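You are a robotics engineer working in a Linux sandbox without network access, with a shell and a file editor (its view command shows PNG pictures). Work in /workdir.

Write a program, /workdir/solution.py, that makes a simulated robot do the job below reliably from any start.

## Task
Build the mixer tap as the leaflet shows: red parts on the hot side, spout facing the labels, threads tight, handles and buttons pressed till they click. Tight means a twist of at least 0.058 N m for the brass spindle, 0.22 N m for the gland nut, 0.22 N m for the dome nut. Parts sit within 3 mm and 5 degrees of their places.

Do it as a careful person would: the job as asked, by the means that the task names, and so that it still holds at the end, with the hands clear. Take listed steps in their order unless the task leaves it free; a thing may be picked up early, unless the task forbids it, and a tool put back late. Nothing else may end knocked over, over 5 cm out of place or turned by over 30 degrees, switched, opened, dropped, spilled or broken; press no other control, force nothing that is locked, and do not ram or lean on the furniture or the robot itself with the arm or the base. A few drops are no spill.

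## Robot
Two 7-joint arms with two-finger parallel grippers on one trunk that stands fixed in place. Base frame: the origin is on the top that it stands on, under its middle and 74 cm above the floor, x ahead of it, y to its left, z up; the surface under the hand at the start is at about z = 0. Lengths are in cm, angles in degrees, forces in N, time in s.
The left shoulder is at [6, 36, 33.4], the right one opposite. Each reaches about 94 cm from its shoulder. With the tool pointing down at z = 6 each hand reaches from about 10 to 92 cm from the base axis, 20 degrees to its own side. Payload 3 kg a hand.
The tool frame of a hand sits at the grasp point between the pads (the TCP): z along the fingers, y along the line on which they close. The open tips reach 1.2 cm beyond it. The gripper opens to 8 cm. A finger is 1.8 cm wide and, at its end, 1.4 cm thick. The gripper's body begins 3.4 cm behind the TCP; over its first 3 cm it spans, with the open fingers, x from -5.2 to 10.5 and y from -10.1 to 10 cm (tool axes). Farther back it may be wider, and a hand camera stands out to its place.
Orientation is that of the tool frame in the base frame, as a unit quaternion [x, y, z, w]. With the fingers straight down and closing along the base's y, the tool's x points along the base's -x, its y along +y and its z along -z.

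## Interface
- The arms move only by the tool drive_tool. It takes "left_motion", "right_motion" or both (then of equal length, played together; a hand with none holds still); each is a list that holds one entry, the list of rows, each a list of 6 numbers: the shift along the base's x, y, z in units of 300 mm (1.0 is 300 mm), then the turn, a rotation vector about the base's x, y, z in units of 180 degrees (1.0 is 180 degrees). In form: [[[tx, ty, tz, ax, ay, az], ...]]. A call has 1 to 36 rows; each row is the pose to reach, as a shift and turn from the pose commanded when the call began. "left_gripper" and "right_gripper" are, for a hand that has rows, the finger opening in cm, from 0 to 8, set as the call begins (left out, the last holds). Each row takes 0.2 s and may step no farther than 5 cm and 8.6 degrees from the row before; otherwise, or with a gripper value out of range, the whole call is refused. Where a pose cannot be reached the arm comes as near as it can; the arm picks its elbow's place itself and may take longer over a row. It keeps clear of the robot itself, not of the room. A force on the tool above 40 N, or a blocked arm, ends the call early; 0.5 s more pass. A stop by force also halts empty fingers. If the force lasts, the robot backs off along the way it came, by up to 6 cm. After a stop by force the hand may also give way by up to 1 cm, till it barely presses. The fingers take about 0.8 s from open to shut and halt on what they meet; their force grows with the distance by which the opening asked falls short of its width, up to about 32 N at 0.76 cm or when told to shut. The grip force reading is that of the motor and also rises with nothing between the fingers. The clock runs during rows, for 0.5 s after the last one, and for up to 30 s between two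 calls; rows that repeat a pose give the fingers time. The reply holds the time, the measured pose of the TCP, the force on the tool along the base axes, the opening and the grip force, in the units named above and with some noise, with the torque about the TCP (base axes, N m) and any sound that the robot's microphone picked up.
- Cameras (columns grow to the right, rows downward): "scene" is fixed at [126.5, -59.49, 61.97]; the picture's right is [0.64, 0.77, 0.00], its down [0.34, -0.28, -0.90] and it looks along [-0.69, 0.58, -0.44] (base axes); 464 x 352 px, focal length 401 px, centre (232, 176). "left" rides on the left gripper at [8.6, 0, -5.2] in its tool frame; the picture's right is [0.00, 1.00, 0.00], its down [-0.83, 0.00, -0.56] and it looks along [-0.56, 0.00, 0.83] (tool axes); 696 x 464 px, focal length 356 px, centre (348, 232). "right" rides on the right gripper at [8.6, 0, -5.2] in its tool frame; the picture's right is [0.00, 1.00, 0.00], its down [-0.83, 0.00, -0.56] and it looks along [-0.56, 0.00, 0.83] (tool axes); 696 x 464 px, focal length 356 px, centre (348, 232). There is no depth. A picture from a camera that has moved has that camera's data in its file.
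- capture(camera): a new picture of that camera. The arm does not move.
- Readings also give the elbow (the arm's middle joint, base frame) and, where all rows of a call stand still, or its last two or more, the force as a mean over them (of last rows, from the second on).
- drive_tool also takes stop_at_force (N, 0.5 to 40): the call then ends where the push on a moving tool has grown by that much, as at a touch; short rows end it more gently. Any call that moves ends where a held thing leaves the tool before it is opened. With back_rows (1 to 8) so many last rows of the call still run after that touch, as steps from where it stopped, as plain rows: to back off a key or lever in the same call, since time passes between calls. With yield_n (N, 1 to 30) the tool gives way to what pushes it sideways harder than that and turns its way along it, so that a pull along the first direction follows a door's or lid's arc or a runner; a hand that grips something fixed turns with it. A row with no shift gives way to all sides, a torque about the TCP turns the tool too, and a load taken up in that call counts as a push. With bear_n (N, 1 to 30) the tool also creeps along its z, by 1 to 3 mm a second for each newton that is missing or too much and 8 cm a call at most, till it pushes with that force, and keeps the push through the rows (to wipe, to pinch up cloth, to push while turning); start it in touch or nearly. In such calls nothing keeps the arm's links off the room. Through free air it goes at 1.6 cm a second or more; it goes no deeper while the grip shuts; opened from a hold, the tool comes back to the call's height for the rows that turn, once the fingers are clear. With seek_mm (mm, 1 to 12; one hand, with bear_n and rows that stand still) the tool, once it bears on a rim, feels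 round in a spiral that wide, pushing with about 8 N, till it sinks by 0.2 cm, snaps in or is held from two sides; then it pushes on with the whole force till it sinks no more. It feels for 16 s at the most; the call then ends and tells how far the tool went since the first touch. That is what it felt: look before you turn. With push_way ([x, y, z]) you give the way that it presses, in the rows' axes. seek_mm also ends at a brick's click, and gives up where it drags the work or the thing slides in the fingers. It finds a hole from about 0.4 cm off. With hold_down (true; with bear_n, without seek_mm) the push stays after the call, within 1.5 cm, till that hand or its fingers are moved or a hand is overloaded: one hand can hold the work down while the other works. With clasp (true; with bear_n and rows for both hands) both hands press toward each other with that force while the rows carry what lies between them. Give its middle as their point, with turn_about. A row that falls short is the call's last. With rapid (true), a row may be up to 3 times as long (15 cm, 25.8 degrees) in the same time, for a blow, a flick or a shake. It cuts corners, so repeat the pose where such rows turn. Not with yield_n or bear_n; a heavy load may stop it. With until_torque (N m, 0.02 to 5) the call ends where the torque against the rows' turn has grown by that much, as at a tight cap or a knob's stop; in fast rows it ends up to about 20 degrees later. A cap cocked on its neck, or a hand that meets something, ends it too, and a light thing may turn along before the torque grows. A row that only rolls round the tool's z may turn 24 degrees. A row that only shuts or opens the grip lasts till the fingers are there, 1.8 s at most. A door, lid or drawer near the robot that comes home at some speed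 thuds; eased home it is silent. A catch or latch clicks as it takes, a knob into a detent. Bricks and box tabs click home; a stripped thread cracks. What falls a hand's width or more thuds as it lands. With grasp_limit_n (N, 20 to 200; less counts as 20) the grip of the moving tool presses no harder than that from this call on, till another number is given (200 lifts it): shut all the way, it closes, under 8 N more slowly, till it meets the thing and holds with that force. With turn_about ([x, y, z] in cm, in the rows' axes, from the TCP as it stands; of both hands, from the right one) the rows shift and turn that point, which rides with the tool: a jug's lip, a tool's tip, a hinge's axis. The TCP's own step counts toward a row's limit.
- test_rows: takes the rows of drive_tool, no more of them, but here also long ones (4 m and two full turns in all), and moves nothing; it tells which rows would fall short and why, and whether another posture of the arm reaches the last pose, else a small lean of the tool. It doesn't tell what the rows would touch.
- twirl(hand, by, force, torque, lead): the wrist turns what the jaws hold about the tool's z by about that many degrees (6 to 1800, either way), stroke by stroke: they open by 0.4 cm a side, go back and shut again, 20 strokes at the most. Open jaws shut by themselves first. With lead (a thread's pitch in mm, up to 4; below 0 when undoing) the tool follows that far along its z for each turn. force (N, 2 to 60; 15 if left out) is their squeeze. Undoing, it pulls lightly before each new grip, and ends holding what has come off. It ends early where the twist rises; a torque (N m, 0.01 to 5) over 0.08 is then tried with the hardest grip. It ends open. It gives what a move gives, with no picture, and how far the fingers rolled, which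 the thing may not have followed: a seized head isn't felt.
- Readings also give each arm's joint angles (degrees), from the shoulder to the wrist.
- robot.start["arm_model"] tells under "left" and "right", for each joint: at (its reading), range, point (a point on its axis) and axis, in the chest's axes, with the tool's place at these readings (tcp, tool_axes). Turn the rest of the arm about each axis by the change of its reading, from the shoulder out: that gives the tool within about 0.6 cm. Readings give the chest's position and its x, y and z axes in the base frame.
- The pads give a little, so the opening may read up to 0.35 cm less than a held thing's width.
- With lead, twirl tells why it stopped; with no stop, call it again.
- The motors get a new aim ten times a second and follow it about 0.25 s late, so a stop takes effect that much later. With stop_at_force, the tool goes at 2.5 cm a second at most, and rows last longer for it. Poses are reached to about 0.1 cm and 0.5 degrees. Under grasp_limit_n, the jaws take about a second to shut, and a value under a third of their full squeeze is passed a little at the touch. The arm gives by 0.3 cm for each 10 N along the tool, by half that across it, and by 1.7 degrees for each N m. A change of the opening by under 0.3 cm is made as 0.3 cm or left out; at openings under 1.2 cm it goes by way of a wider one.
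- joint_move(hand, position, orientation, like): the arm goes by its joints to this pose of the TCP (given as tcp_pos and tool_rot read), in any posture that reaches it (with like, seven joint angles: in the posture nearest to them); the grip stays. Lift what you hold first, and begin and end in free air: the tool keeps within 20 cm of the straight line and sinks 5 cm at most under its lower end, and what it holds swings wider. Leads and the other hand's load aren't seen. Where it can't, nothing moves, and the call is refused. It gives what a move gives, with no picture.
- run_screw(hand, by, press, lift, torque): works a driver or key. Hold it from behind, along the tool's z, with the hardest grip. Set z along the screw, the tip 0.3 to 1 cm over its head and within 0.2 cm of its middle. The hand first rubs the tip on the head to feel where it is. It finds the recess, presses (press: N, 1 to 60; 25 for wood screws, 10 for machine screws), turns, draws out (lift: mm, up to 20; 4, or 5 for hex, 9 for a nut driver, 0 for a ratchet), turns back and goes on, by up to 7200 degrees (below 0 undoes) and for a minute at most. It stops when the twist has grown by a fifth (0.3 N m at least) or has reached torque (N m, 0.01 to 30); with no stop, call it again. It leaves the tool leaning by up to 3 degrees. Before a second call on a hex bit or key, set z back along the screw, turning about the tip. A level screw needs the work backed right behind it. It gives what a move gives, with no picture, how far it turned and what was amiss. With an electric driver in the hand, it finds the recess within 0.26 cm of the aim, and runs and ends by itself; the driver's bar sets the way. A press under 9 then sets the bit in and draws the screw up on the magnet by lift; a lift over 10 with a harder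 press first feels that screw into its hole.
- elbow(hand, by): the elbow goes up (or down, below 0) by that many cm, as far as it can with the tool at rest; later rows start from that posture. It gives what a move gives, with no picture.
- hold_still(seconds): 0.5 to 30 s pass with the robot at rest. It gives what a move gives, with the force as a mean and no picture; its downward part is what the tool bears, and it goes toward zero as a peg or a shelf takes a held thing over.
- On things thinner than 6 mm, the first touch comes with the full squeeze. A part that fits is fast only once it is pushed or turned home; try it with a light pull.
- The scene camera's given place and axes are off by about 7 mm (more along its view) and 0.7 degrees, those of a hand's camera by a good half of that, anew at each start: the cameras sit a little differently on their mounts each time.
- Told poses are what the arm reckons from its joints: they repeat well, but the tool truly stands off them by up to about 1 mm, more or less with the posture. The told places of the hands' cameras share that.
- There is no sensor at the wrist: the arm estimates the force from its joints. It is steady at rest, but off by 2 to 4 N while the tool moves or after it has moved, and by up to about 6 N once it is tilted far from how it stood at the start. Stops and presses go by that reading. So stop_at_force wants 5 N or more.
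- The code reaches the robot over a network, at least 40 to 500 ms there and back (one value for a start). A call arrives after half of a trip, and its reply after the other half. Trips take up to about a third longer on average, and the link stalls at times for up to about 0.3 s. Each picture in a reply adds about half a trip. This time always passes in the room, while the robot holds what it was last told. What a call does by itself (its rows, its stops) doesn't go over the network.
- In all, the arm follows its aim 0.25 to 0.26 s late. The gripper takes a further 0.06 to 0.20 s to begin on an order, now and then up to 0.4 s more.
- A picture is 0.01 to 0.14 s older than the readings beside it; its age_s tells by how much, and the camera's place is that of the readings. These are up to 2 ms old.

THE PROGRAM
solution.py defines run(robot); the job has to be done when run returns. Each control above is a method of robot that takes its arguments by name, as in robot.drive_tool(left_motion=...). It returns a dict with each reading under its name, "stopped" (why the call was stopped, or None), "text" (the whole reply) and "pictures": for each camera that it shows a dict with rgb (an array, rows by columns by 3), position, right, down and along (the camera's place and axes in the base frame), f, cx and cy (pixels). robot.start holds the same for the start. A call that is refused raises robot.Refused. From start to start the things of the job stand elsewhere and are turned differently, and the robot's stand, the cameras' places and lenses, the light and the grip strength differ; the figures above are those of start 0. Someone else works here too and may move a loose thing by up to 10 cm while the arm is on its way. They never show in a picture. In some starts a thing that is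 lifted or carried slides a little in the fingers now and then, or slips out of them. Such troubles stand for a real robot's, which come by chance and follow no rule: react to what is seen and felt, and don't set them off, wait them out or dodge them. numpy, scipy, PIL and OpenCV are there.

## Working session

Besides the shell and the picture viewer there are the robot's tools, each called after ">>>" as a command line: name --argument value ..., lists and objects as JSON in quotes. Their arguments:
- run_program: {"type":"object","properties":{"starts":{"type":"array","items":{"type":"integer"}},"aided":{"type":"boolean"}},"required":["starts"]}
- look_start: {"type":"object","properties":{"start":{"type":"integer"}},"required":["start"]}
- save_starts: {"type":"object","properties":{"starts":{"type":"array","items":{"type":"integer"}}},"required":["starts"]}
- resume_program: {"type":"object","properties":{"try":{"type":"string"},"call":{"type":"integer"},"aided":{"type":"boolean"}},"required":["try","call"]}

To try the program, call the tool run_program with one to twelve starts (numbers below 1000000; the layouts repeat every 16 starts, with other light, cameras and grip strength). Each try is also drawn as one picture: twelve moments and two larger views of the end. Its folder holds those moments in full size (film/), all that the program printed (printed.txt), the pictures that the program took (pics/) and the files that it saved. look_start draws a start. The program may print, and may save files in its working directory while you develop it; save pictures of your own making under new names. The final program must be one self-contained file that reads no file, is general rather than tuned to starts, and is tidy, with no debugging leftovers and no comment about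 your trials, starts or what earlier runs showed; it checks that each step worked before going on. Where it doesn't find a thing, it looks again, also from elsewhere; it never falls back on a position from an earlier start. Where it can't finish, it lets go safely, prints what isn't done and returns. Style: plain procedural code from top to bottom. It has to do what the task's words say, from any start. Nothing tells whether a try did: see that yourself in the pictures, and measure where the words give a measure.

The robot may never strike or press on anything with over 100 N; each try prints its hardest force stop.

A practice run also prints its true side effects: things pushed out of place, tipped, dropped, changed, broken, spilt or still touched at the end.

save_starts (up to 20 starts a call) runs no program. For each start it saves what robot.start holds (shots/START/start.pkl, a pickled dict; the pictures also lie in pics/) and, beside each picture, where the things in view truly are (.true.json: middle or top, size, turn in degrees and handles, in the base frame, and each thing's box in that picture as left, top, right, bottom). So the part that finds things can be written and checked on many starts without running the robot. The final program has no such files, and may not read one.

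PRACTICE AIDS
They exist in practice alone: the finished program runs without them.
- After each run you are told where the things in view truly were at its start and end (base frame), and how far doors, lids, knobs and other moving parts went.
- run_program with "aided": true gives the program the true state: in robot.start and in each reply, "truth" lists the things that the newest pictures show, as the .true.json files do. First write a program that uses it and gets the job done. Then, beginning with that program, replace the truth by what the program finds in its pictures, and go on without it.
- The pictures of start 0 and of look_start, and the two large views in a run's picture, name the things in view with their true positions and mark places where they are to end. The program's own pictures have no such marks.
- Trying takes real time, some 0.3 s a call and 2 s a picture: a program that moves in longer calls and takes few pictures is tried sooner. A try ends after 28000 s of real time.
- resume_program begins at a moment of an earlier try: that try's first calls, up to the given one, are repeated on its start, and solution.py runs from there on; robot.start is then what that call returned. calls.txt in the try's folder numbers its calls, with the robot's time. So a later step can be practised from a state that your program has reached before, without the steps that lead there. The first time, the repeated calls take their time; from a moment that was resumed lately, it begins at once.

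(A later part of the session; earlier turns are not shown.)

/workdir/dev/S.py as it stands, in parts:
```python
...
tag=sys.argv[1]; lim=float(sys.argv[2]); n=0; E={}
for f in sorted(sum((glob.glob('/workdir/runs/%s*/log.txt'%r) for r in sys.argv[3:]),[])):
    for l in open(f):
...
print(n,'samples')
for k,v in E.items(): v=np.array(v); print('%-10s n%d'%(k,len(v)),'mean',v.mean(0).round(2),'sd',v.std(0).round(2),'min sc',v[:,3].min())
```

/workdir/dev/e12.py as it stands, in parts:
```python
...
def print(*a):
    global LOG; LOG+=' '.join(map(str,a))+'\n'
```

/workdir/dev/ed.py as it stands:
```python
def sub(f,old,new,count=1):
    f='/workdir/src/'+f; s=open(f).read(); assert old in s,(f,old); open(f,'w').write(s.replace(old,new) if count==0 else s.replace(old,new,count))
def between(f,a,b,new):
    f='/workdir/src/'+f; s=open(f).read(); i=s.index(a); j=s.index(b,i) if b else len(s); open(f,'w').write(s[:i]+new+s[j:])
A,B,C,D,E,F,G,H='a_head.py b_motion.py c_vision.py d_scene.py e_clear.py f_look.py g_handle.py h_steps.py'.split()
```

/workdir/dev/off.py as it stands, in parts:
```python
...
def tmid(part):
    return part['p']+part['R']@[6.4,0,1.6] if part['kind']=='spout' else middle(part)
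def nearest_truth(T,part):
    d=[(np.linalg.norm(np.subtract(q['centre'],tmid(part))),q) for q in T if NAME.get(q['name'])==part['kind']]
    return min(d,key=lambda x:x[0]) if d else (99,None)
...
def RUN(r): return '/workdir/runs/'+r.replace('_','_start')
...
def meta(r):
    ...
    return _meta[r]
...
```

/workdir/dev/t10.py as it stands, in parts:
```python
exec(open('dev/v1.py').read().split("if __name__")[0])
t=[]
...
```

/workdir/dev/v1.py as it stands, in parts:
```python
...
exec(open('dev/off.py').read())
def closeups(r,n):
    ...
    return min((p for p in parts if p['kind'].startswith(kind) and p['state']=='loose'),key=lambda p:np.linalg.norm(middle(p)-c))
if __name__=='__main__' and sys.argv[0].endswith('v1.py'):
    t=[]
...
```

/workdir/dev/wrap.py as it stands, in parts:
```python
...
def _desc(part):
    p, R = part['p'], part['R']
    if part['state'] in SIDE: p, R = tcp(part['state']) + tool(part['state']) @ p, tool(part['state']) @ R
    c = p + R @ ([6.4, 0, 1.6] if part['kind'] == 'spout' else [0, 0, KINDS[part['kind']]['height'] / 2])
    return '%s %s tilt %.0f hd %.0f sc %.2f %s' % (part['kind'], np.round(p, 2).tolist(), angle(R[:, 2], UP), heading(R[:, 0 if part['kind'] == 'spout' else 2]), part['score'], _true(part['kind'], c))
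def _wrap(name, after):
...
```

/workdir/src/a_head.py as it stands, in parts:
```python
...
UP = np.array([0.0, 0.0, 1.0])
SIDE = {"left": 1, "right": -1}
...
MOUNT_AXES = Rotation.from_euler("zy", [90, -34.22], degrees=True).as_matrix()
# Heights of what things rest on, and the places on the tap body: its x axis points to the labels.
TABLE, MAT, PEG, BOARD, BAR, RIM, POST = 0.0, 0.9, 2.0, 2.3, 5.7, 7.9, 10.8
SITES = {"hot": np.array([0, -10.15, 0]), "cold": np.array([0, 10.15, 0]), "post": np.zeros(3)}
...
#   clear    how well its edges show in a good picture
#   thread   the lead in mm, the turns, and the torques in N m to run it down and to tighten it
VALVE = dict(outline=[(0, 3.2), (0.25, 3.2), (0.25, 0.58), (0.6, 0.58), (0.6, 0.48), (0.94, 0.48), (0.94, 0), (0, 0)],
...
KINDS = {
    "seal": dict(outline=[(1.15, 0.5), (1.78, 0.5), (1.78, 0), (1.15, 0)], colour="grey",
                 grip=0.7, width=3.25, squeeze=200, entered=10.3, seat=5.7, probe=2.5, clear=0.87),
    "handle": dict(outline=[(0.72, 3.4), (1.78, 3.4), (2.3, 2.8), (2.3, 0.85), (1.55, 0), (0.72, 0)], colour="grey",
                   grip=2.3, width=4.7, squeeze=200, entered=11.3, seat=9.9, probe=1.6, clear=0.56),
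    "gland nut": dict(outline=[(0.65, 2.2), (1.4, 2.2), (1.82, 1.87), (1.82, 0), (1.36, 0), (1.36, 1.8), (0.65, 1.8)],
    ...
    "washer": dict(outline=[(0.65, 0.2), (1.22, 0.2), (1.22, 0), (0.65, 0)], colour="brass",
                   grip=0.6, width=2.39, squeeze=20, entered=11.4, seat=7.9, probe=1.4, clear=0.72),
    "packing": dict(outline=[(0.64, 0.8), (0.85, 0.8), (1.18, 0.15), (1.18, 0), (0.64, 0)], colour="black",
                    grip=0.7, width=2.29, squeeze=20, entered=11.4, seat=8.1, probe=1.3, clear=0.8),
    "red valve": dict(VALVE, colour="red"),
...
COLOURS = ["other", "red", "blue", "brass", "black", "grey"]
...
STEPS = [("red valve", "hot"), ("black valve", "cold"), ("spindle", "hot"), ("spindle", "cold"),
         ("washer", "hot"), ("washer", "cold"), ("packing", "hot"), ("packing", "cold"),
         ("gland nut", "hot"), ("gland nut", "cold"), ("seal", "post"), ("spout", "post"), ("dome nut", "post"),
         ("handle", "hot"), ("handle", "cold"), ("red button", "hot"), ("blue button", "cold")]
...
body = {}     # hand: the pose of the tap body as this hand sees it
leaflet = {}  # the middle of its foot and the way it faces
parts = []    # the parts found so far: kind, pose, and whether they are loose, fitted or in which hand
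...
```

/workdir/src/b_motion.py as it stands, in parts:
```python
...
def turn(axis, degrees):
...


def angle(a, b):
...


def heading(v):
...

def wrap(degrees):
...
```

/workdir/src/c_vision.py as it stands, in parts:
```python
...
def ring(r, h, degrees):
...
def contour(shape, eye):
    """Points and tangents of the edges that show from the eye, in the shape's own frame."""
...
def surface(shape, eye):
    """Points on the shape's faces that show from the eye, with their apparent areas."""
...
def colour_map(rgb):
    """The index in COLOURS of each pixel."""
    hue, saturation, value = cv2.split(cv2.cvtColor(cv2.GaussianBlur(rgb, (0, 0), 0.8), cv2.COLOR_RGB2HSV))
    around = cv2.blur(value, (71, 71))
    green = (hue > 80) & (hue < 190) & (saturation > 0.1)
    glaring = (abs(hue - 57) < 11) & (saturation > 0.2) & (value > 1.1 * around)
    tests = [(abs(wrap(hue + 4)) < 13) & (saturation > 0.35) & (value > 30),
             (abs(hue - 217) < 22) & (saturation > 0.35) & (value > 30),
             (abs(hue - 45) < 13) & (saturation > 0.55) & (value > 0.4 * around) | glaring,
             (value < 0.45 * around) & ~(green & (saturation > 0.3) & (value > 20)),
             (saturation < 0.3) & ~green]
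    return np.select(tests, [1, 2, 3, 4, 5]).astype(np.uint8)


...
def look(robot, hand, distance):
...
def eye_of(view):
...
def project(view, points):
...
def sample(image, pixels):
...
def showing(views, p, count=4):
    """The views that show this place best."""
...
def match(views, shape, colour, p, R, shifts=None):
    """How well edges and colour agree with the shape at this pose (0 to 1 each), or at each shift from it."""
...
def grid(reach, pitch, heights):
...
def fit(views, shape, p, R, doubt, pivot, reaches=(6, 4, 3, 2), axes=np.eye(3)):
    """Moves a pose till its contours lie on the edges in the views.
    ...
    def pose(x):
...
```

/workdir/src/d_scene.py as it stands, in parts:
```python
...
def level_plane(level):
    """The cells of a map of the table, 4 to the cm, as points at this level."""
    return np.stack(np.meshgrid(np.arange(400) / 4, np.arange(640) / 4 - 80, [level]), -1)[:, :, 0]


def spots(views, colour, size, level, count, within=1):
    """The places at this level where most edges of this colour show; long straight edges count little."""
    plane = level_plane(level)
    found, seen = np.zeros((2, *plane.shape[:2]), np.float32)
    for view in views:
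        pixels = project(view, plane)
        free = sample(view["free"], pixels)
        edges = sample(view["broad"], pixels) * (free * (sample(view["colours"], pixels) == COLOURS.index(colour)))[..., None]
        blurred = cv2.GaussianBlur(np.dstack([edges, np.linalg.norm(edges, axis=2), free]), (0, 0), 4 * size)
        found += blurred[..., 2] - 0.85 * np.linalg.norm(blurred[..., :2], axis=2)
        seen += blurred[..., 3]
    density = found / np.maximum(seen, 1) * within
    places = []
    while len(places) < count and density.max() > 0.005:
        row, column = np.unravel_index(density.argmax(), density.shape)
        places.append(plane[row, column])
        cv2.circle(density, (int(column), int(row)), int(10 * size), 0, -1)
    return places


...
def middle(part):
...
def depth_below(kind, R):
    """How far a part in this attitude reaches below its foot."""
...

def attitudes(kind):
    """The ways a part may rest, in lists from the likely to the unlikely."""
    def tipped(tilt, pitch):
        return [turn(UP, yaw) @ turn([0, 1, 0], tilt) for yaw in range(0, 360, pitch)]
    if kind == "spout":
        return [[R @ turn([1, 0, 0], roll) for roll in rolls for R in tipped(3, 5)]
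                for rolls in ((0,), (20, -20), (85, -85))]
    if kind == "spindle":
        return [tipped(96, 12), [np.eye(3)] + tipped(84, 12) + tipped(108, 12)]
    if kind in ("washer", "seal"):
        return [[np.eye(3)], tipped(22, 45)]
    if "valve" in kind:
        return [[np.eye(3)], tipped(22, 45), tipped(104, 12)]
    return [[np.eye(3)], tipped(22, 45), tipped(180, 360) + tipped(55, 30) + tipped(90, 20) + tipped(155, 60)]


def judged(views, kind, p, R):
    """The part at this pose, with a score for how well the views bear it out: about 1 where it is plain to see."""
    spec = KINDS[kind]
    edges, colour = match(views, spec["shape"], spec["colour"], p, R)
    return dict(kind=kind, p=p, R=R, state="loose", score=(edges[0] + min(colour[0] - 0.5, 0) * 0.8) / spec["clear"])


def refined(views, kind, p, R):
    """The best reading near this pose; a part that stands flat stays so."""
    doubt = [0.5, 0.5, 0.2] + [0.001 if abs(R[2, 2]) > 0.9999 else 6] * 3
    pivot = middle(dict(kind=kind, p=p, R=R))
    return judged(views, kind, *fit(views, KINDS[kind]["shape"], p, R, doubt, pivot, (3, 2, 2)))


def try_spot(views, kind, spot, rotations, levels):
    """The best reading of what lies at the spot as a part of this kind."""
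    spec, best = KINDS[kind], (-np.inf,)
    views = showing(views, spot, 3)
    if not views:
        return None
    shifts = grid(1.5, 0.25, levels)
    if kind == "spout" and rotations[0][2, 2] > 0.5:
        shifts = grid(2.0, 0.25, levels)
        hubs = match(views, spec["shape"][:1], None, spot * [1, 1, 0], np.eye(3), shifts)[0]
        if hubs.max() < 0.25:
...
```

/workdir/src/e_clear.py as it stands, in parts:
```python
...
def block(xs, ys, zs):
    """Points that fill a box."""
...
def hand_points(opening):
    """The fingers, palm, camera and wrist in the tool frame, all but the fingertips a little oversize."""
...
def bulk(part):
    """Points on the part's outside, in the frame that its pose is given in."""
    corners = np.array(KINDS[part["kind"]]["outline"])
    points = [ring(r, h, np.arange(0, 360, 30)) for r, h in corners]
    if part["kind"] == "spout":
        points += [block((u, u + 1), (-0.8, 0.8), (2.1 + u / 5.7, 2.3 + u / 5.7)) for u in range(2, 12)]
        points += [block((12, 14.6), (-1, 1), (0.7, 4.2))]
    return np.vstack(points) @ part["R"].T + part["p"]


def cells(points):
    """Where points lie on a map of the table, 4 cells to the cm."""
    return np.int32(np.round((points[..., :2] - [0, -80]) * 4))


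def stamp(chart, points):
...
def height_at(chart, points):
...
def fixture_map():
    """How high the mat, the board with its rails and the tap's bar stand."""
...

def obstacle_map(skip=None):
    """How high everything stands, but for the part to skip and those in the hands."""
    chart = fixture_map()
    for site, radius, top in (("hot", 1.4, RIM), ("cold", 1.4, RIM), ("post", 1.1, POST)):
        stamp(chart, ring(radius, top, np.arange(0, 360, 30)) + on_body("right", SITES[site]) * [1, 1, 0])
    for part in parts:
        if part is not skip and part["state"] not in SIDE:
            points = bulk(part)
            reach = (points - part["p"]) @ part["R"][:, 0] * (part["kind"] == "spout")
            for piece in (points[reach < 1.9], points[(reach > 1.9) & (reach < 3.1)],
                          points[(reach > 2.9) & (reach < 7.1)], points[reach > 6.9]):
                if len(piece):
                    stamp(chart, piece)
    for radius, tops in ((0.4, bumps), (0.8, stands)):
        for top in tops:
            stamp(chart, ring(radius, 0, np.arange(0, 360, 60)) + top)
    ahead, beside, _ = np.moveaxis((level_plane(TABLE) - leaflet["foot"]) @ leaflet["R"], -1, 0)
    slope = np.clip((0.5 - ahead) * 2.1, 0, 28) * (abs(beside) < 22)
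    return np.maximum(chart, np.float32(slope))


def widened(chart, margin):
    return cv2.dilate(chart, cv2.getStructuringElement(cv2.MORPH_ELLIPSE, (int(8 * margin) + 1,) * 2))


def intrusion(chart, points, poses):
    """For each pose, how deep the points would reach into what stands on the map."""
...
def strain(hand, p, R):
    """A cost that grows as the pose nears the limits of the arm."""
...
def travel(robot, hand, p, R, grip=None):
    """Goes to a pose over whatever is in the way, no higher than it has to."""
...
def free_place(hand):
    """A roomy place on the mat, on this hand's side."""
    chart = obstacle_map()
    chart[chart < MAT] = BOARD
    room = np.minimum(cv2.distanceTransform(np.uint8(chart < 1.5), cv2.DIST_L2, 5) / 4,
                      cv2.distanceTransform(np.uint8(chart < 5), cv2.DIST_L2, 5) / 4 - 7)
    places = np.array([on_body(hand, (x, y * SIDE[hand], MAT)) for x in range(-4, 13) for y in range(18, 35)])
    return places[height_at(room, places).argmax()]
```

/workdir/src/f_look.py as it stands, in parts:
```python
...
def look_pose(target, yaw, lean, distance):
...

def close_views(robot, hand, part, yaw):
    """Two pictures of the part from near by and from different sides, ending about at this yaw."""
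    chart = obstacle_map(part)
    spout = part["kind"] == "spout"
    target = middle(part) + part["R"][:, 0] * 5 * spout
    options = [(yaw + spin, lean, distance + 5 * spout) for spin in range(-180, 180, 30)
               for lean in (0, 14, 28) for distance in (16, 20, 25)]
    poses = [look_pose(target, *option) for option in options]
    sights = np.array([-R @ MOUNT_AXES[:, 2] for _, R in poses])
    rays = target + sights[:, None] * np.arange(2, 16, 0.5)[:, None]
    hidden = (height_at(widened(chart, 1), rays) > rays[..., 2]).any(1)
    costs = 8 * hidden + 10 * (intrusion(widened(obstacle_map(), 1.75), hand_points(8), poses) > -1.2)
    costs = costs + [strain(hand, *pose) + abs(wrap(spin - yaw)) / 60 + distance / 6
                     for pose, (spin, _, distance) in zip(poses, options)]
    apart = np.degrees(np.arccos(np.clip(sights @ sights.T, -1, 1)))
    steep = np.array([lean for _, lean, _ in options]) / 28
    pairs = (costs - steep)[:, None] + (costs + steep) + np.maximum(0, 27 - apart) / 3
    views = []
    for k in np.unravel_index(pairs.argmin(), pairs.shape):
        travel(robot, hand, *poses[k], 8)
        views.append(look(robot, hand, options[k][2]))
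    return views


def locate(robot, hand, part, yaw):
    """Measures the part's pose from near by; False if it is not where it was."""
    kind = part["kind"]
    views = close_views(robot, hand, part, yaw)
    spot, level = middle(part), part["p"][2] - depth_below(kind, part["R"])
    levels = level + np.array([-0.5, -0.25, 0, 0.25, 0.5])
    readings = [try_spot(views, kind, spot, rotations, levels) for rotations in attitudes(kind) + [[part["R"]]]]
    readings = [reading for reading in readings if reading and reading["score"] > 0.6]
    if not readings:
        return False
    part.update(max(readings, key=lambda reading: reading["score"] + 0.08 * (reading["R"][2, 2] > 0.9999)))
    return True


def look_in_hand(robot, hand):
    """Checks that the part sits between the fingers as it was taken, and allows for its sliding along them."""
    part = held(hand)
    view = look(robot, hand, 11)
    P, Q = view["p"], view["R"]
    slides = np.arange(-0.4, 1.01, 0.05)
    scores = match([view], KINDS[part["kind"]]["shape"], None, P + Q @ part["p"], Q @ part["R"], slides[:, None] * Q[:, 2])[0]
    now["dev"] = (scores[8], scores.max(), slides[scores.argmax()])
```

```bash
cd /workdir; cp -r src dev/src_020; python - <<'E'
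exec(open('dev/ed.py').read())
sub(A,'''TABLE, MAT, PEG, BOARD, BAR, RIM, POST = 0.0, 0.9, 2.0, 2.3, 5.7, 7.9, 10.8''','''TABLE, MAT, BOARD, BAR, RIM, POST = 0.0, 0.9, 2.3, 5.7, 7.9, 10.8''')
sub(A,'''#   thread ''','''#   perch    how high over the mat a ring rests on its stand
#   thread ''')
sub(A,'grip=0.7, width=3.25, squeeze=200, entered=10.3, seat=5.7, probe=2.5, clear=0.87)','grip=0.6, width=3.17, squeeze=200, entered=10.4, seat=5.7, probe=2.5, clear=0.87, perch=1.05)')
sub(A,'probe=1.4, clear=0.72)','probe=1.4, clear=0.72, perch=1.2)')
sub(A,'probe=1.3, clear=0.8)','probe=1.3, clear=0.8, perch=1.0)')
sub(D,'''    return np.stack(np.meshgrid(np.arange(400) / 4, np.arange(640) / 4 - 80, [level]), -1)[:, :, 0]''','''    x, y = np.meshgrid(np.arange(400) / 4, np.arange(640) / 4 - 80)
    return np.dstack([x, y, level + 0 * x])''')
sub(D,'''        edges = sample(view["broad"], pixels) * (free * (sample(view["colours"], pixels) == COLOURS.index(colour)))[..., None]
''','''        coloured = free * (sample(view["colours"], pixels) == COLOURS.index(colour))
        edges = sample(view["broad"], pixels) * coloured[..., None]
''')
between(D,'def attitudes(kind):',None,'''def attitudes(kind):
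    """The ways a part may rest, from the likely to the unlikely: its rotations, and whether it rests squarely."""
    def tipped(tilt, pitch):
        return [turn(UP, yaw) @ turn([0, 1, 0], tilt) for yaw in range(0, 360, pitch)]
    if kind == "spout":
        return [([R @ turn([1, 0, 0], roll) for roll in rolls for R in tipped(3, 5)], False)
                for rolls in ((0,), (20, -20), (85, -85))]
    if kind == "spindle":
        return [(tipped(96, 12), True), (tipped(84, 12) + tipped(96, 12) + tipped(108, 12), False), ([np.eye(3)], True)]
    ways = [([np.eye(3)], True), (tipped(22, 45), False)]
    if kind in ("washer", "seal"):
        return ways + [(tipped(55, 30), False)]
    if "valve" in kind:
        return ways + [(tipped(104, 12), False)]
    return ways + [(tipped(180, 360), True), (tipped(55, 30) + tipped(90, 20) + tipped(155, 60), False)]


def refined(views, kind, p, R, square=False):
    """The best reading near this pose, with a score for how well the views bear it out: about 1 where it is plain."""
    spec = KINDS[kind]
    doubt = [0.5, 0.5, 0.001, 0.001, 0.001, 6] if square else [0.5, 0.5, 0.2, 6, 6, 6]
    p, R = fit(views, spec["shape"], p, R, doubt, middle(dict(kind=kind, p=p, R=R)), (3, 2, 2))
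    edges, colour = match(views, spec["shape"], spec["colour"], p, R)
    return dict(kind=kind, p=p, R=R, state="loose", score=(edges[0] + min(colour[0] - 0.5, 0) * 0.8) / spec["clear"])


def oddness(part, square):
    """What to take off the score of a pose that the ground beneath does not account for."""
    points, upright = bulk(part), part["R"][2, 2]
    ground = height_at(fixture_map(), points)
    if part["kind"] == "spout":
        return 0
    if square:
        return 0.3 * (np.mean(points[:, 2] < ground - 0.2) > 0.12) + 0.04 * (upright < -0.9)
    return 0.04 if np.ptp(ground) > 0 or (abs(upright) < 0.7 and part["kind"] != "spindle") else 0.15


def try_spot(views, kind, spot, rotations, square, lifts=(-0.45, 0, 0.45)):
    """The best reading of what lies at the spot as a part of this kind; lifts are heights over the ground."""
    spec, best, ground = KINDS[kind], (-np.inf,), fixture_map()
    views = showing(views, spot, 3)
    if not views:
        return None

    def places(spot, reach):
        points = grid(reach, 0.25, list({0, spec.get("perch", 0)}) if square else lifts) + spot * [1, 1, 0]
        return points + height_at(ground, points)[:, None] * UP

    points = places(spot, 1.5)
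    if kind == "spout" and rotations[0][2, 2] > 0.5:
        points = places(spot, 2.0)
        hubs = match(views, spec["shape"][:1], None, points.mean(0), np.eye(3), points - points.mean(0))[0]
        if hubs.max() < 0.25:
            return None
        points = places(points[hubs.argmax()], 0.75)
    for R in rotations:
        feet = points - R[:, 2] * spec["height"] / 2 * [1, 1, 0] + UP * depth_below(kind, R)
        edges, colour = match(views, spec["shape"], spec["colour"], feet.mean(0), R, feet - feet.mean(0))
        scores = edges + 0.3 * colour
        if scores.max() > best[0]:
            best = scores.max(), feet[scores.argmax()], R
    part = refined(views, kind, *best[1:], square)
    return dict(part, score=part["score"] - oddness(part, square))


def on_body(hand, offset):
    p, R = body[hand]
    return p + R @ offset


def mask_out(views, pieces):
    """Leaves what these clouds of points cover out of all further matching."""
    for view in views:
        for piece in pieces:
            hull = cv2.convexHull(np.int32(project(view, piece)))
            cv2.polylines(cv2.fillConvexPoly(view["free"], hull, 0), [hull], True, 0, 3)


def missing(kind):
    return sum(name == kind for name, _ in STEPS) - sum(part["kind"] == kind for part in parts)


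def find_parts(views):
    """Adds the missing parts that the views show: first in their likely attitudes, and the plainest kinds last."""
    x, y, _ = np.moveaxis((level_plane(0) - body["right"][0]) @ body["right"][1], -1, 0)
    area = (abs(x - 4) < 24) & (abs(y) < 50) & (leaflet_map() < 3)
    mask_out(views, uprights() + [piece for part in parts for piece in pieces_of(part)])
    for tier, enough in ((0, 0.75), (1, 0.75), (2, 0.75), (3, 0.75), (0, 0.62), (1, 0.62)):
        for kind, spec in KINDS.items():
            if not missing(kind) or tier >= len(attitudes(kind)):
                continue
            readings = [try_spot(views, kind, spot, *attitudes(kind)[tier])
                        for spot in spots(views, spec["colour"], 0.9, fixture_map() + 1.3, 24, area)]
            for part in sorted(filter(None, readings), key=lambda part: -part["score"]):
                alone = all(np.linalg.norm(middle(part) - middle(other)) > 1.5 for other in parts)
                if missing(kind) and part["score"] > enough and alone:
                    parts.append(part)
                    mask_out(views, pieces_of(part))

''')
sub(E,'''        points += [block((u, u + 1), (-0.8, 0.8), (2.1 + u / 5.7, 2.3 + u / 5.7)) for u in range(2, 12)]''','''        points += [block((u, u + 1), (-0.8, 0.8), (0.7 + u / 5.7, 2.3 + u / 5.7)) for u in range(2, 12)]''')
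sub(E,'''def cells(points):''','''def pieces_of(part):
    """The part's bulk in convex pieces."""
    points = bulk(part)
    if part["kind"] != "spout":
        return [points]
    reach = (points - part["p"]) @ part["R"][:, 0]
    return [points[(reach > a) & (reach < b)] for a, b in ((-2, 1.9), (1.9, 3.1), (2.9, 7.1), (6.9, 12.1), (11.9, 15))]


def uprights():
    """Points on the two bosses and the post that stand on the tap's bar."""
    return [np.vstack([ring(radius, z, np.arange(0, 360, 30)) for z in (BAR, top)]) + on_body("right", SITES[site])
            for site, radius, top in (("hot", 1.4, RIM), ("cold", 1.4, RIM), ("post", 1.1, POST))]


def cells(points):''')
between(E,'def obstacle_map(','def widened','''def leaflet_map():
    ahead, beside, _ = np.moveaxis((level_plane(TABLE) - leaflet["foot"]) @ leaflet["R"], -1, 0)
    return np.float32(np.clip((0.5 - ahead) * 2.1, 0, 28) * (abs(beside) < 22))


def obstacle_map(skip=None):
    """How high everything stands, but for the part to skip and those in the hands."""
    chart = fixture_map()
    standing = [part for part in parts if part is not skip and part["state"] not in SIDE]
    for piece in uprights() + [piece for part in standing for piece in pieces_of(part)]:
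        stamp(chart, piece)
    for radius, tops in ((0.4, bumps), (0.8, stands)):
        for top in tops:
            stamp(chart, ring(radius, 0, np.arange(0, 360, 60)) + top)
    return np.maximum(chart, leaflet_map())


''')
between(F,'def close_views(','def look_in_hand','''def close_views(robot, hand, part, yaw):
    """Two slanting pictures of the part from near by and from different sides, ending about at this yaw."""
    spout = part["kind"] == "spout"
    target = middle(part) + part["R"][:, 0] * 5 * spout
    options = [(yaw + spin, lean, distance + 5 * spout) for spin in range(-180, 180, 30)
               for lean in (0, 14, 28) for distance in (17, 21, 26)]
    poses = [look_pose(target, *option) for option in options]
    sights = np.array([-R @ MOUNT_AXES[:, 2] for _, R in poses])
    rays = target + sights[:, None] * np.arange(2, 16, 0.5)[:, None]
    hidden = (height_at(widened(obstacle_map(part), 1), rays) > rays[..., 2]).any(1)
    costs = 8 * hidden + 20 * (intrusion(widened(obstacle_map(), 1.75), hand_points(8), poses) > -1.2)
    costs = costs + [strain(hand, *pose) + lean / 10 + distance / 6 for pose, (_, lean, distance) in zip(poses, options)]
    detour = np.array([abs(wrap(spin - yaw)) / 90 for spin, _, _ in options])
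    apart = np.degrees(np.arccos(np.clip(sights @ sights.T, -1, 1)))
    pairs = (costs + detour / 2)[:, None] + (costs + detour) + np.maximum(0, 46 - apart) / 4
    views = []
    for k in np.unravel_index(pairs.argmin(), pairs.shape):
        travel(robot, hand, *poses[k], 8)
        views.append(look(robot, hand, options[k][2]))
    return views


def best_reading(views, part):
    """The pose that fits the views best, of all ways to rest near the part's last place."""
    kind, spot = part["kind"], middle(part)
    lift = part["p"][2] - depth_below(kind, part["R"]) - height_at(fixture_map(), spot)
    readings = [try_spot(views, kind, spot, *attitude) for attitude in attitudes(kind)]
    readings.append(try_spot(views, kind, spot, [part["R"]], False, lift + np.arange(-0.75, 0.8, 0.25)))
    return max(filter(None, readings), key=lambda reading: reading["score"], default=dict(score=0))


def locate(robot, hand, part, yaw):
    """Measures the part's pose from near by; False if it is not where it was."""
    reading = best_reading(close_views(robot, hand, part, yaw), part)
    if reading["score"] > 0.6:
        part.update(reading)
    return reading["score"] > 0.6


''')
E
cat > dev/t11.py <<'E'
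"""t11.py runs: redo the close-up readings offline"""
import re
exec(open('dev/v1.py').read().split("if __name__")[0])
def samples(r):
    for l in open(RUN(r)+'/log.txt'):
        m=re.match(r'  LOCATE #(\d+) \w+ ([a-z ]+) \[',l)
        if m: yield int(m.group(1)),m.group(2)
def tilt_err(part,q):
    t=angle(part['R'][:,2],UP); tt=q['tilt']
    return min(abs(t-tt),abs(180-t-tt)) if part['kind'] in('spindle','washer','seal') else abs(t-tt)
if __name__=='__main__' and 't11' in sys.argv[0]:
  only=os.environ.get('K',''); E={}; lim=float(os.environ.get('LIM',.2)); t0=time.time(); N=0
  for r in sys.argv[1:]:
    for n,kind in samples(r):
        if only not in kind: continue
        Vs=closeups(r,n); part=target(r,n,kind); x=best_reading(Vs,part); N+=1
        if not x['score']: print(r,n,kind,'none'); continue
        dist,q=nearest_truth(meta(r)[n]['truth'],x)
        if q is None or np.linalg.norm(np.subtract(q['centre'],tmid(part)))>2.5: print(r,n,kind,'absent sc %.2f'%x['score']); continue
        d=np.subtract(q['centre'],tmid(x)); d[2]-=0.8*(kind=='spout')
        if np.abs(d).max()>lim or tilt_err(x,q)>4 or x['score']<.72 or (only and 'V' in os.environ): print(r,n,kind,'d',d,'tilt %.0f hd %.0f'%(angle(x['R'][:,2],UP),heading(x['R'][:,2])),q['tilt'],'sc %.2f'%x['score'],'at',q['centre'])
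        else: E.setdefault(kind.split()[-1] if 'nut' not in kind else kind,[]).append([*d,x['score']])
  for k,v in E.items(): v=np.array(v); print('%-10s n%d'%(k,len(v)),'mean',v.mean(0),'sd',v.std(0),'min sc %.2f'%v[:,3].min())
  print('time each %.1f'%((time.time()-t0)/N))
E
(python dev/t11.py 020_0 020_1 020_2 > /tmp/a.txt 2>&1 & python dev/t11.py 020_3 020_4 020_13 > /tmp/b.txt 2>&1; wait); cat /tmp/a.txt /tmp/b.txt
```

```text
020_0 487 handle d [-0.03  0.04 -0.  ] tilt 0 hd 18 0 sc 0.37 at [64.0, -23.3, 2.6]
020_0 511 handle d [ 0.04  0.03 -0.  ] tilt 3 hd 103 0 sc 0.37 at [64.0, -23.3, 2.6]
020_0 535 handle d [ 0.02 -0.02 -0.  ] tilt 0 hd 117 0 sc 0.55 at [64.0, -23.3, 2.6]
020_0 559 handle d [ 0.23  0.02 -0.22] tilt 2 hd 10 0 sc 0.46 at [64.0, -23.3, 2.6]
020_0 583 handle d [ 0.06 -0.03 -0.  ] tilt 0 hd 118 0 sc 0.60 at [64.0, -23.3, 2.6]
020_1 167 spindle absent sc 0.40
020_1 291 packing d [ 0.11  0.09 -0.  ] tilt 0 hd -42 0 sc 0.61 at [59.5, -35.0, 2.3]
020_1 315 packing d [ 0.13  0.04 -0.  ] tilt 0 hd -32 0 sc 0.57 at [59.5, -35.0, 2.3]
020_1 418 seal d [0.25 0.11 0.  ] tilt 0 hd -167 0 sc 0.89 at [67.0, -35.0, 2.2]
020_1 443 seal d [ 0.11  0.21 -0.2 ] tilt 2 hd 23 7 sc 0.56 at [50.6, -0.9, 9.6]
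020_1 468 seal d [ 0.18  0.02 -0.05] tilt 6 hd 37 7 sc 0.60 at [50.6, -0.9, 9.6]
020_1 493 seal d [ 0.04  0.16 -0.13] tilt 5 hd 32 7 sc 0.70 at [50.6, -0.9, 9.6]
020_1 560 dome nut d [ 0.55 -0.29 -0.04] tilt 25 hd -143 0 sc 0.84 at [48.4, 28.0, 1.9]
020_1 591 handle d [-0.01  0.05  0.13] tilt 4 hd 58 0 sc 0.71 at [47.2, -37.7, 2.6]
020_2 74 black valve absent sc -0.47
020_2 117 spindle d [0.06 0.03 0.26] tilt 94 hd 112 96 sc 0.81 at [53.1, -38.1, 1.7]
020_2 228 packing d [ 0.12 -0.06  0.  ] tilt 0 hd 117 0 sc 0.66 at [59.5, -40.0, 2.3]
valve      n6 mean [ 0.04 -0.01 -0.    1.06] sd [0.07 0.03 0.   0.13] min sc 0.81
spindle    n5 mean [0.03 0.05 0.07 0.99] sd [0.08 0.05 0.07 0.13] min sc 0.84
washer     n6 mean [ 0.05 -0.05 -0.    1.07] sd [0.05 0.04 0.   0.11] min sc 0.86
packing    n4 mean [ 0.02 -0.02 -0.    0.96] sd [0.03 0.03 0.   0.09] min sc 0.82
gland nut  n4 mean [0.07 0.01 0.   1.1 ] sd [0.06 0.02 0.   0.07] min sc 1.04
seal       n1 mean [ 0.07 -0.02  0.    1.04] sd [0. 0. 0. 0.] min sc 1.04
spout      n2 mean [-0.01 -0.04  0.01  0.98] sd [0.13 0.09 0.03 0.  ] min sc 0.98
dome nut   n2 mean [-0.08  0.04 -0.    0.98] sd [0.05 0.07 0.   0.02] min sc 0.95
handle     n2 mean [0.06 0.01 0.   0.76] sd [0.06 0.02 0.   0.02] min sc 0.74
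button     n4 mean [ 0.04 -0.    0.02  1.16] sd [0.03 0.04 0.   0.04] min sc 1.12
time each 1.1
020_3 74 black valve d [ 0.1  -0.12 -0.29] tilt 0 hd 124 0 sc 0.91 at [52.2, -32.8, 2.5]
020_3 93 spindle d [ 0.12 -0.01  0.24] tilt 94 hd -64 96 sc 0.84 at [40.4, -33.7, 1.7]
020_3 172 washer d [ 0.05 -0.04  0.  ] tilt 0 hd -39 0 sc 0.72 at [67.0, -33.5, 2.2]
020_3 214 packing d [ 0.05 -0.01 -0.05] tilt 2 hd -78 0 sc 0.57 at [59.5, -40.0, 2.3]
020_3 329 seal d [ 0.02  0.05 -0.02] tilt 3 hd 65 6 sc 0.66 at [50.6, -5.9, 9.6]
020_3 354 seal d [-0.03  0.06 -0.02] tilt 1 hd 42 3 sc 0.67 at [50.5, -5.9, 9.6]
020_3 381 seal absent sc 0.40
020_4 409 seal d [ 0.03  0.06 -0.13] tilt 2 hd 162 4 sc 0.72 at [50.6, -10.9, 9.6]
020_4 433 spout d [-0.16 -0.01  0.21] tilt 1 hd -175 1 sc 1.01 at [69.4, -21.6, 2.4]
020_4 474 dome nut absent sc 0.88
020_4 487 dome nut absent sc 0.80
020_4 518 dome nut absent sc 0.79
020_4 561 handle d [-0.04  0.01 -0.  ] tilt 0 hd 142 0 sc 0.55 at [53.6, -42.9, 2.6]
020_13 63 red valve absent sc -0.45
020_13 107 black valve d [ 0.08  0.02 -0.21] tilt 1 hd 157 0 sc 0.93 at [54.1, -43.5, 2.5]
020_13 365 seal d [ 0.11  0.02 -0.29] tilt 4 hd 89 7 sc 0.68 at [50.6, -10.9, 9.6]
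020_13 390 seal d [ 0.07 -0.   -0.17] tilt 2 hd 74 6 sc 0.71 at [50.6, -10.9, 9.6]
020_13 446 dome nut d [-0.21 -0.03  0.  ] tilt 0 hd -165 0 sc 0.80 at [54.7, 24.5, 1.9]
020_13 770 blue button d [ 0.03 -0.    0.37] tilt 4 hd 165 180 sc 1.03 at [52.9, -52.6, 0.8]
020_13 805 blue button d [0.03 0.04 0.29] tilt 4 hd 152 177 sc 1.02 at [50.5, -0.8, 14.0]
020_13 839 blue button d [ 0.05 -0.03  0.3 ] tilt 4 hd 168 177 sc 1.03 at [50.6, -0.8, 14.0]
020_13 873 blue button d [0.05 0.05 0.31] tilt 3 hd 169 178 sc 1.03 at [50.6, -0.7, 14.0]
020_13 907 blue button d [0.07 0.02 0.31] tilt 5 hd 95 175 sc 1.00 at [50.6, -0.8, 14.0]
020_13 941 blue button d [0.03 0.05 0.32] tilt 5 hd 76 174 sc 1.00 at [50.6, -0.8, 14.0]
020_13 975 blue button d [-0.03 -0.01  0.37] tilt 4 hd 99 175 sc 1.01 at [50.6, -0.8, 14.0]
020_13 1009 blue button d [-0.01  0.09  0.38] tilt 4 hd 56 175 sc 1.01 at [50.6, -0.7, 14.0]
valve      n5 mean [-0.   -0.04 -0.    1.08] sd [0.01 0.03 0.   0.1 ] min sc 0.89
spindle    n8 mean [-0.01  0.02  0.05  0.93] sd [0.06 0.04 0.06 0.11] min sc 0.77
washer     n5 mean [ 0.   -0.04  0.    1.1 ] sd [0.01 0.03 0.   0.08] min sc 0.98
packing    n5 mean [ 0.   -0.04 -0.    0.98] sd [0.03 0.03 0.   0.07] min sc 0.86
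gland nut  n7 mean [0.02 0.   0.   1.1 ] sd [0.03 0.03 0.   0.07] min sc 0.98
seal       n3 mean [0.05 0.   0.   1.03] sd [0.02 0.01 0.   0.03] min sc 0.99
handle     n3 mean [ 0.02 -0.02  0.    0.89] sd [0.03 0.02 0.   0.08] min sc 0.79
button     n3 mean [-0.02 -0.03  0.02  1.17] sd [0.03 0.02 0.   0.05] min sc 1.13
spout      n1 mean [-0.18  0.    0.12  1.14] sd [0. 0. 0. 0.] min sc 1.14
time each 1.0
```

```bash
cd /workdir; python dev/v1.py 020_13:770:blue 020_13:805:blue 020_0:487:handle 020_4:561:handle 020_1:315:packing 020_3:214:packing 020_0:583:handle 020_3:93:spindle
```

```text
020_13:770:blue [[0.78, 1.0], [0.84, 0.88]]
020_13:805:blue [[0.75, 1.0], [0.65, 0.99]]
020_0:487:handle [[0.47, 0.2], [0.35, 0.3]]
020_4:561:handle [[0.5, 0.16], [0.43, 0.43]]
020_1:315:packing [[0.28, 0.97], [0.65, 0.84]]
020_3:214:packing [[0.31, 0.97], [0.62, 0.87]]
020_0:583:handle [[0.44, 0.39], [0.33, 0.3]]
020_3:93:spindle [[0.27, 0.52], [0.28, 0.56]]
```

View /workdir/v/a.png

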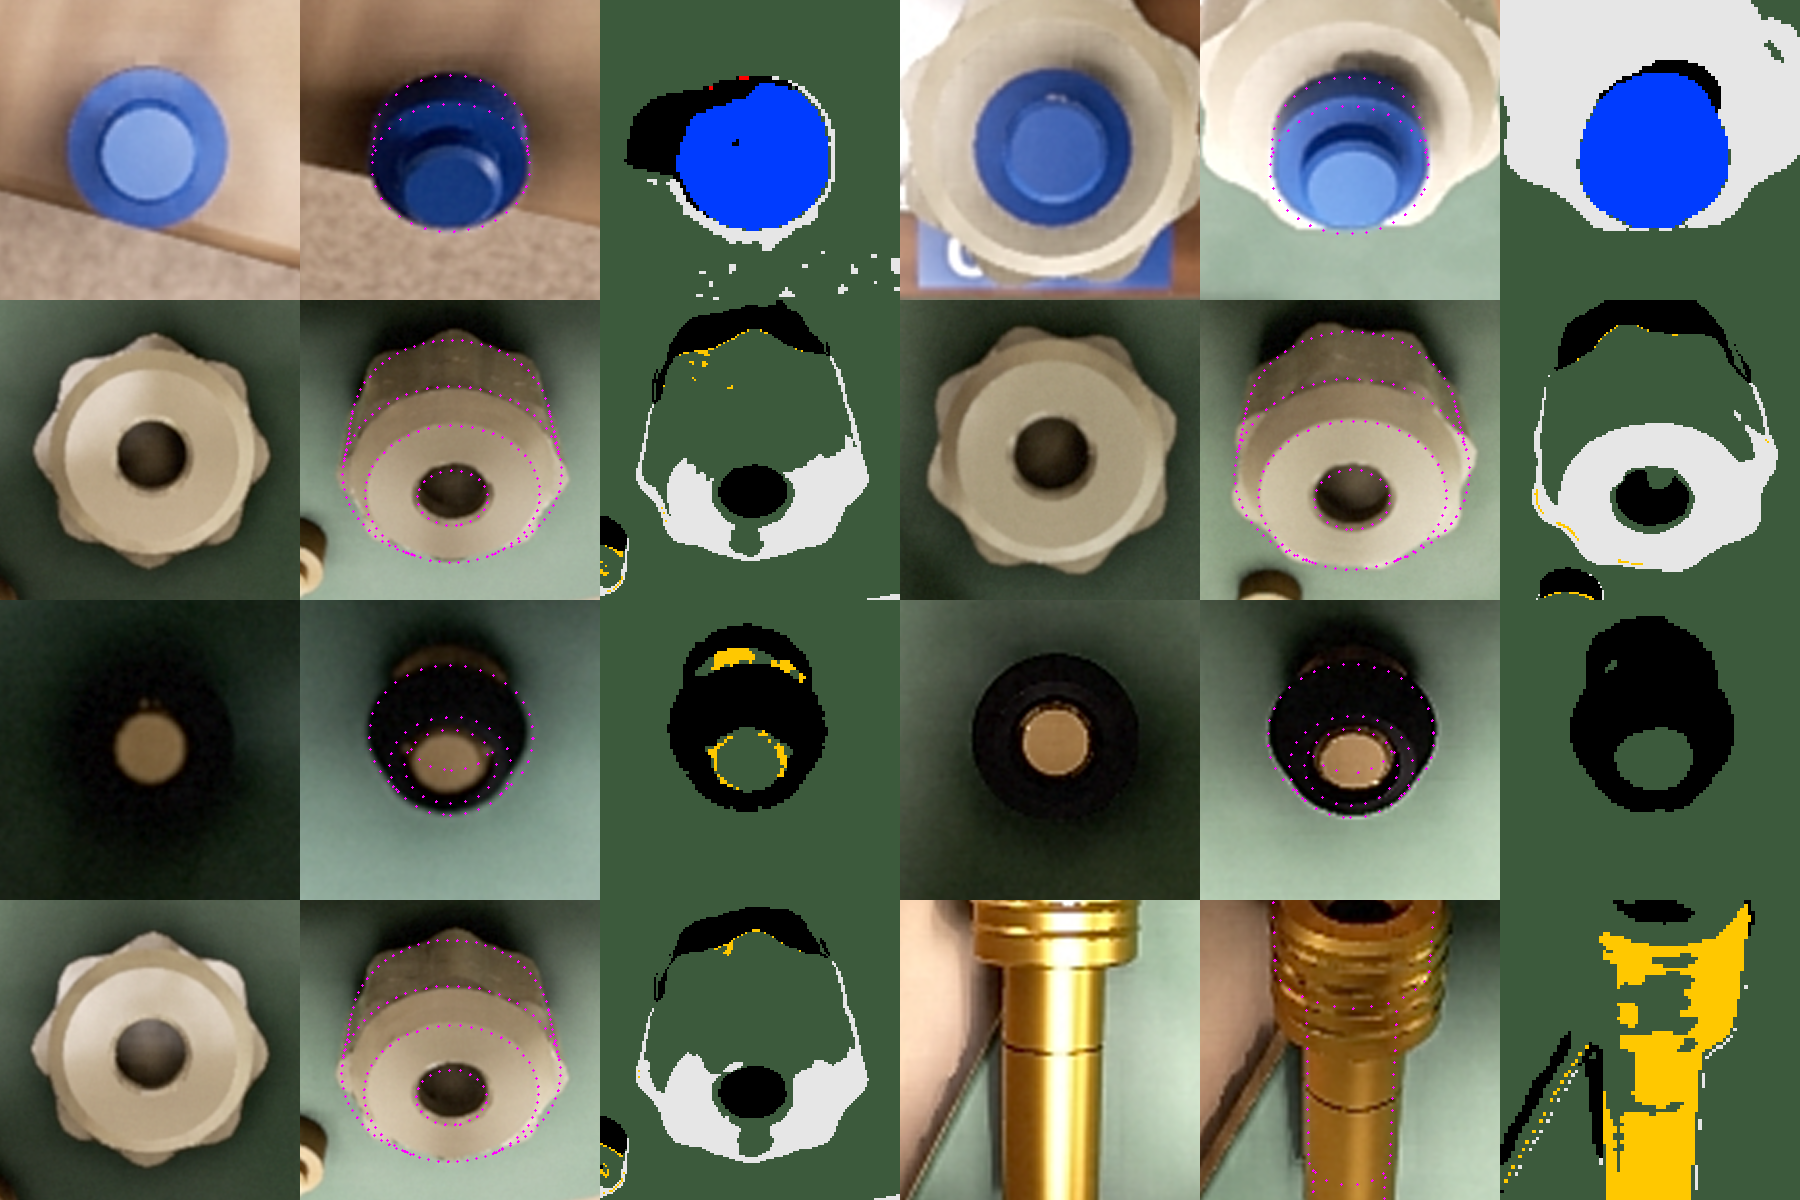

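```bash
cd /workdir; cat > dev/t12.py <<'E'
import re
exec(open('dev/t11.py').read().split("if __name__=='__main__' and 't11'")[0])
for r in '020_0 020_1 020_4 020_13'.split():
    for n,kind in list(x for x in samples(r) if x[1]=='handle')[:3]:
        v=W(r,n); part=target(r,n,kind)
        pts,area=surface(KINDS[kind]['shape'],(eye_of(v)-part['p'])@part['R'])
        hsv=cv2.cvtColor(v['rgb'],cv2.COLOR_RGB2HSV); s=sample(hsv,project(v,pts@part['R'].T+part['p'])[None])[0]
        print(r,n,'handle h',np.percentile(s[:,0],[10,50,90]).round(),'s',np.percentile(s[:,1],[10,50,90]))
    for v in SV(r,1)[4:5]:
        hsv=cv2.cvtColor(v['rgb'],cv2.COLOR_RGB2HSV); pts=grid(1,.25,[0])+[73.5,-45,0]; s=sample(hsv,project(v,pts)[None])[0]
        print('   table h',np.percentile(s[:,0],[10,50,90]).round(),'s',np.percentile(s[:,1],[10,50,90]))
E
python dev/t12.py
```

```text
020_0 487 handle h [35. 37. 49.] s [0.18 0.32 0.47]
020_0 511 handle h [34. 37. 55.] s [0.18 0.3  0.46]
020_0 535 handle h [33. 37. 53.] s [0.18 0.31 0.48]
   table h [0. 0. 0.] s [0. 0. 0.]
020_1 591 handle h [33. 37. 42.] s [0.11 0.23 0.31]
020_1 614 handle h [ 30.  64. 107.] s [0.   0.02 0.4 ]
   table h [0. 0. 0.] s [0. 0. 0.]
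020_4 561 handle h [35. 41. 49.] s [0.18 0.27 0.43]
020_4 584 handle h [42. 45. 59.] s [0.09 0.13 0.34]
   table h [0. 0. 0.] s [0. 0. 0.]
020_13 701 handle h [34. 36. 43.] s [0.15 0.25 0.47]
020_13 725 handle h [33. 40. 42.] s [0.1  0.14 0.48]
   table h [0. 0. 0.] s [0. 0. 0.]
```

```bash
cd /workdir; python - <<'E'
exec(open('dev/ed.py').read())
sub(C,'''             (saturation < 0.3) & ~green]''','''             (saturation < 0.3) & ~green | (abs(hue - 47) < 13) & (saturation < 0.45)]''')
between(D,'def refined(','def on_body','''def refined(views, kind, p, R, square=False):
    """The best reading near this pose, with a score for how well the views bear it out: about 1 where it is plain."""
    spec = KINDS[kind]
    doubt = [0.5, 0.5, 0.001, 0.001, 0.001, 6] if square else [0.5, 0.5, 0.2, 6, 6, 6]
    p, R = fit(views, spec["shape"], p, R, doubt, middle(dict(kind=kind, p=p, R=R)), (3, 2, 2))
    edges, colour = match(views, spec["shape"], spec["colour"], p, R)
    return dict(kind=kind, p=p, R=R, state="loose", score=(edges[0] + min(colour[0] - 0.5, 0) * 0.8) / spec["clear"])


def evidence(views, part, square, chart):
    """Grows with the score and the length of the edges that back it; less where nothing accounts for the pose."""
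    kind, points, upright = part["kind"], bulk(part), part["R"][2, 2]
    if square:
        odd = 0.3 * (np.mean(points[:, 2] < height_at(fixture_map(), points) - 0.2) > 0.12) + 0.05 * (upright < -0.9)
    elif kind == "spout" or np.ptp(height_at(widened(chart, 0.25), points)) > 0:
        odd = 0.07
    else:
        odd = 0.07 if abs(upright) < 0.7 and kind != "spindle" else 0.3
    length = np.mean([len(contour(KINDS[kind]["shape"], (eye_of(view) - part["p"]) @ part["R"])[0]) for view in views])
    return (part["score"] - odd - 0.4) * length


def try_spot(views, chart, kind, spot, rotations, square, lifts=(-0.45, 0, 0.45)):
    """The best reading of what lies at the spot as a part of this kind; lifts are heights over the ground."""
    spec, best, ground = KINDS[kind], (-np.inf,), fixture_map()
    views = showing(views, spot, 3)
    if not views:
        return None

    def places(spot, reach):
        points = grid(reach, 0.25, list({0, spec.get("perch", 0)}) if square else lifts) + spot * [1, 1, 0]
        return points + height_at(ground, points)[:, None] * UP

    points = places(spot, 1.5)
    if kind == "spout" and rotations[0][2, 2] > 0.5:
        points = places(spot, 2.0)
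        hubs = match(views, spec["shape"][:1], None, points.mean(0), np.eye(3), points - points.mean(0))[0]
        if hubs.max() < 0.25:
            return None
        points = places(points[hubs.argmax()], 0.75)
    for R in rotations:
        feet = points - R[:, 2] * spec["height"] / 2 * [1, 1, 0] + UP * depth_below(kind, R)
        edges, colour = match(views, spec["shape"], spec["colour"], feet.mean(0), R, feet - feet.mean(0))
        scores = edges + 0.3 * colour
        if scores.max() > best[0]:
            best = scores.max(), feet[scores.argmax()], R
    part = refined(views, kind, *best[1:], square)
    return dict(part, evidence=evidence(views, part, square, chart))


''')
sub(D,'''            readings = [try_spot(views, kind, spot, *attitudes(kind)[tier])
''','''            chart = obstacle_map()
            readings = [try_spot(views, chart, kind, spot, *attitudes(kind)[tier])
''')
between(F,'def best_reading(','def look_in_hand','''def best_reading(views, part):
    """The pose that fits the views best, of all ways to rest near the part's last place; None if none fits."""
    kind, spot, chart = part["kind"], middle(part), obstacle_map(part)
    lift = part["p"][2] - depth_below(kind, part["R"]) - height_at(fixture_map(), spot)
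    readings = [try_spot(views, chart, kind, spot, *attitude) for attitude in attitudes(kind)]
    readings.append(try_spot(views, chart, kind, spot, [part["R"]], False, lift + np.arange(-0.75, 0.8, 0.25)))
    readings = [reading for reading in readings if reading and reading["score"] > 0.58]
    return max(readings, key=lambda reading: reading["evidence"], default=None)


def locate(robot, hand, part, yaw):
    """Measures the part's pose from near by; False if it is not where it was."""
    reading = best_reading(close_views(robot, hand, part, yaw), part)
    part.update(reading or {})
    return bool(reading)


''')
E
sed -i "s/if not x\['score'\]/if not x/" dev/t11.py
(python dev/t11.py 020_0 020_1 020_2 > /tmp/a.txt 2>&1 & python dev/t11.py 020_3 020_4 020_13 > /tmp/b.txt 2>&1; wait); cat /tmp/a.txt /tmp/b.txt | grep -v "seal d\| n[0-9] mean"
```

```text
020_0 559 handle d [-0.04  0.03 -0.  ] tilt 0 hd 2 0 sc 0.68 at [64.0, -23.3, 2.6]
020_1 167 spindle none
020_1 291 packing d [ 0.11  0.09 -0.  ] tilt 0 hd -42 0 sc 0.61 at [59.5, -35.0, 2.3]
020_1 315 packing d [0.11 0.04 0.02] tilt 7 hd -1 0 sc 0.58 at [59.5, -35.0, 2.3]
020_1 591 handle d [ 0.01 -0.08  0.11] tilt 6 hd -130 0 sc 0.77 at [47.2, -37.7, 2.6]
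020_1 614 handle d [-0.08  0.07 -0.  ] tilt 0 hd -160 0 sc 0.72 at [35.3, 29.0, 1.7]
020_2 74 black valve none
020_2 117 spindle d [0.06 0.03 0.26] tilt 94 hd 112 96 sc 0.96 at [53.1, -38.1, 1.7]
020_2 228 packing d [ 0.12 -0.06  0.  ] tilt 0 hd 117 0 sc 0.66 at [59.5, -40.0, 2.3]
time each 0.9
020_3 93 spindle d [ 0.12 -0.01  0.24] tilt 94 hd -64 96 sc 0.88 at [40.4, -33.7, 1.7]
020_3 172 washer d [ 0.05 -0.04  0.  ] tilt 0 hd -39 0 sc 0.72 at [67.0, -33.5, 2.2]
020_3 214 packing d [ 0.05 -0.01 -0.05] tilt 2 hd -78 0 sc 0.72 at [59.5, -40.0, 2.3]
020_3 381 seal none
020_4 433 spout d [-0.16 -0.01  0.21] tilt 1 hd -175 1 sc 1.01 at [69.4, -21.6, 2.4]
020_4 474 dome nut absent sc 0.92
020_4 487 dome nut absent sc 0.74
020_4 518 dome nut absent sc 0.94
020_13 63 red valve none
020_13 446 dome nut d [-0.21 -0.03  0.  ] tilt 0 hd -165 0 sc 0.80 at [54.7, 24.5, 1.9]
020_13 805 blue button d [0.03 0.04 0.29] tilt 4 hd 152 177 sc 1.17 at [50.5, -0.8, 14.0]
020_13 839 blue button d [ 0.05 -0.03  0.3 ] tilt 4 hd 168 177 sc 1.18 at [50.6, -0.8, 14.0]
020_13 873 blue button d [0.05 0.05 0.31] tilt 3 hd 169 178 sc 1.18 at [50.6, -0.7, 14.0]
020_13 907 blue button d [0.07 0.02 0.31] tilt 5 hd 95 175 sc 1.15 at [50.6, -0.8, 14.0]
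020_13 941 blue button d [0.03 0.05 0.32] tilt 5 hd 76 174 sc 1.15 at [50.6, -0.8, 14.0]
020_13 975 blue button d [-0.03 -0.01  0.37] tilt 4 hd 99 175 sc 1.16 at [50.6, -0.8, 14.0]
020_13 1009 blue button d [-0.01  0.09  0.38] tilt 4 hd 56 175 sc 1.16 at [50.6, -0.7, 14.0]
time each 0.9
```

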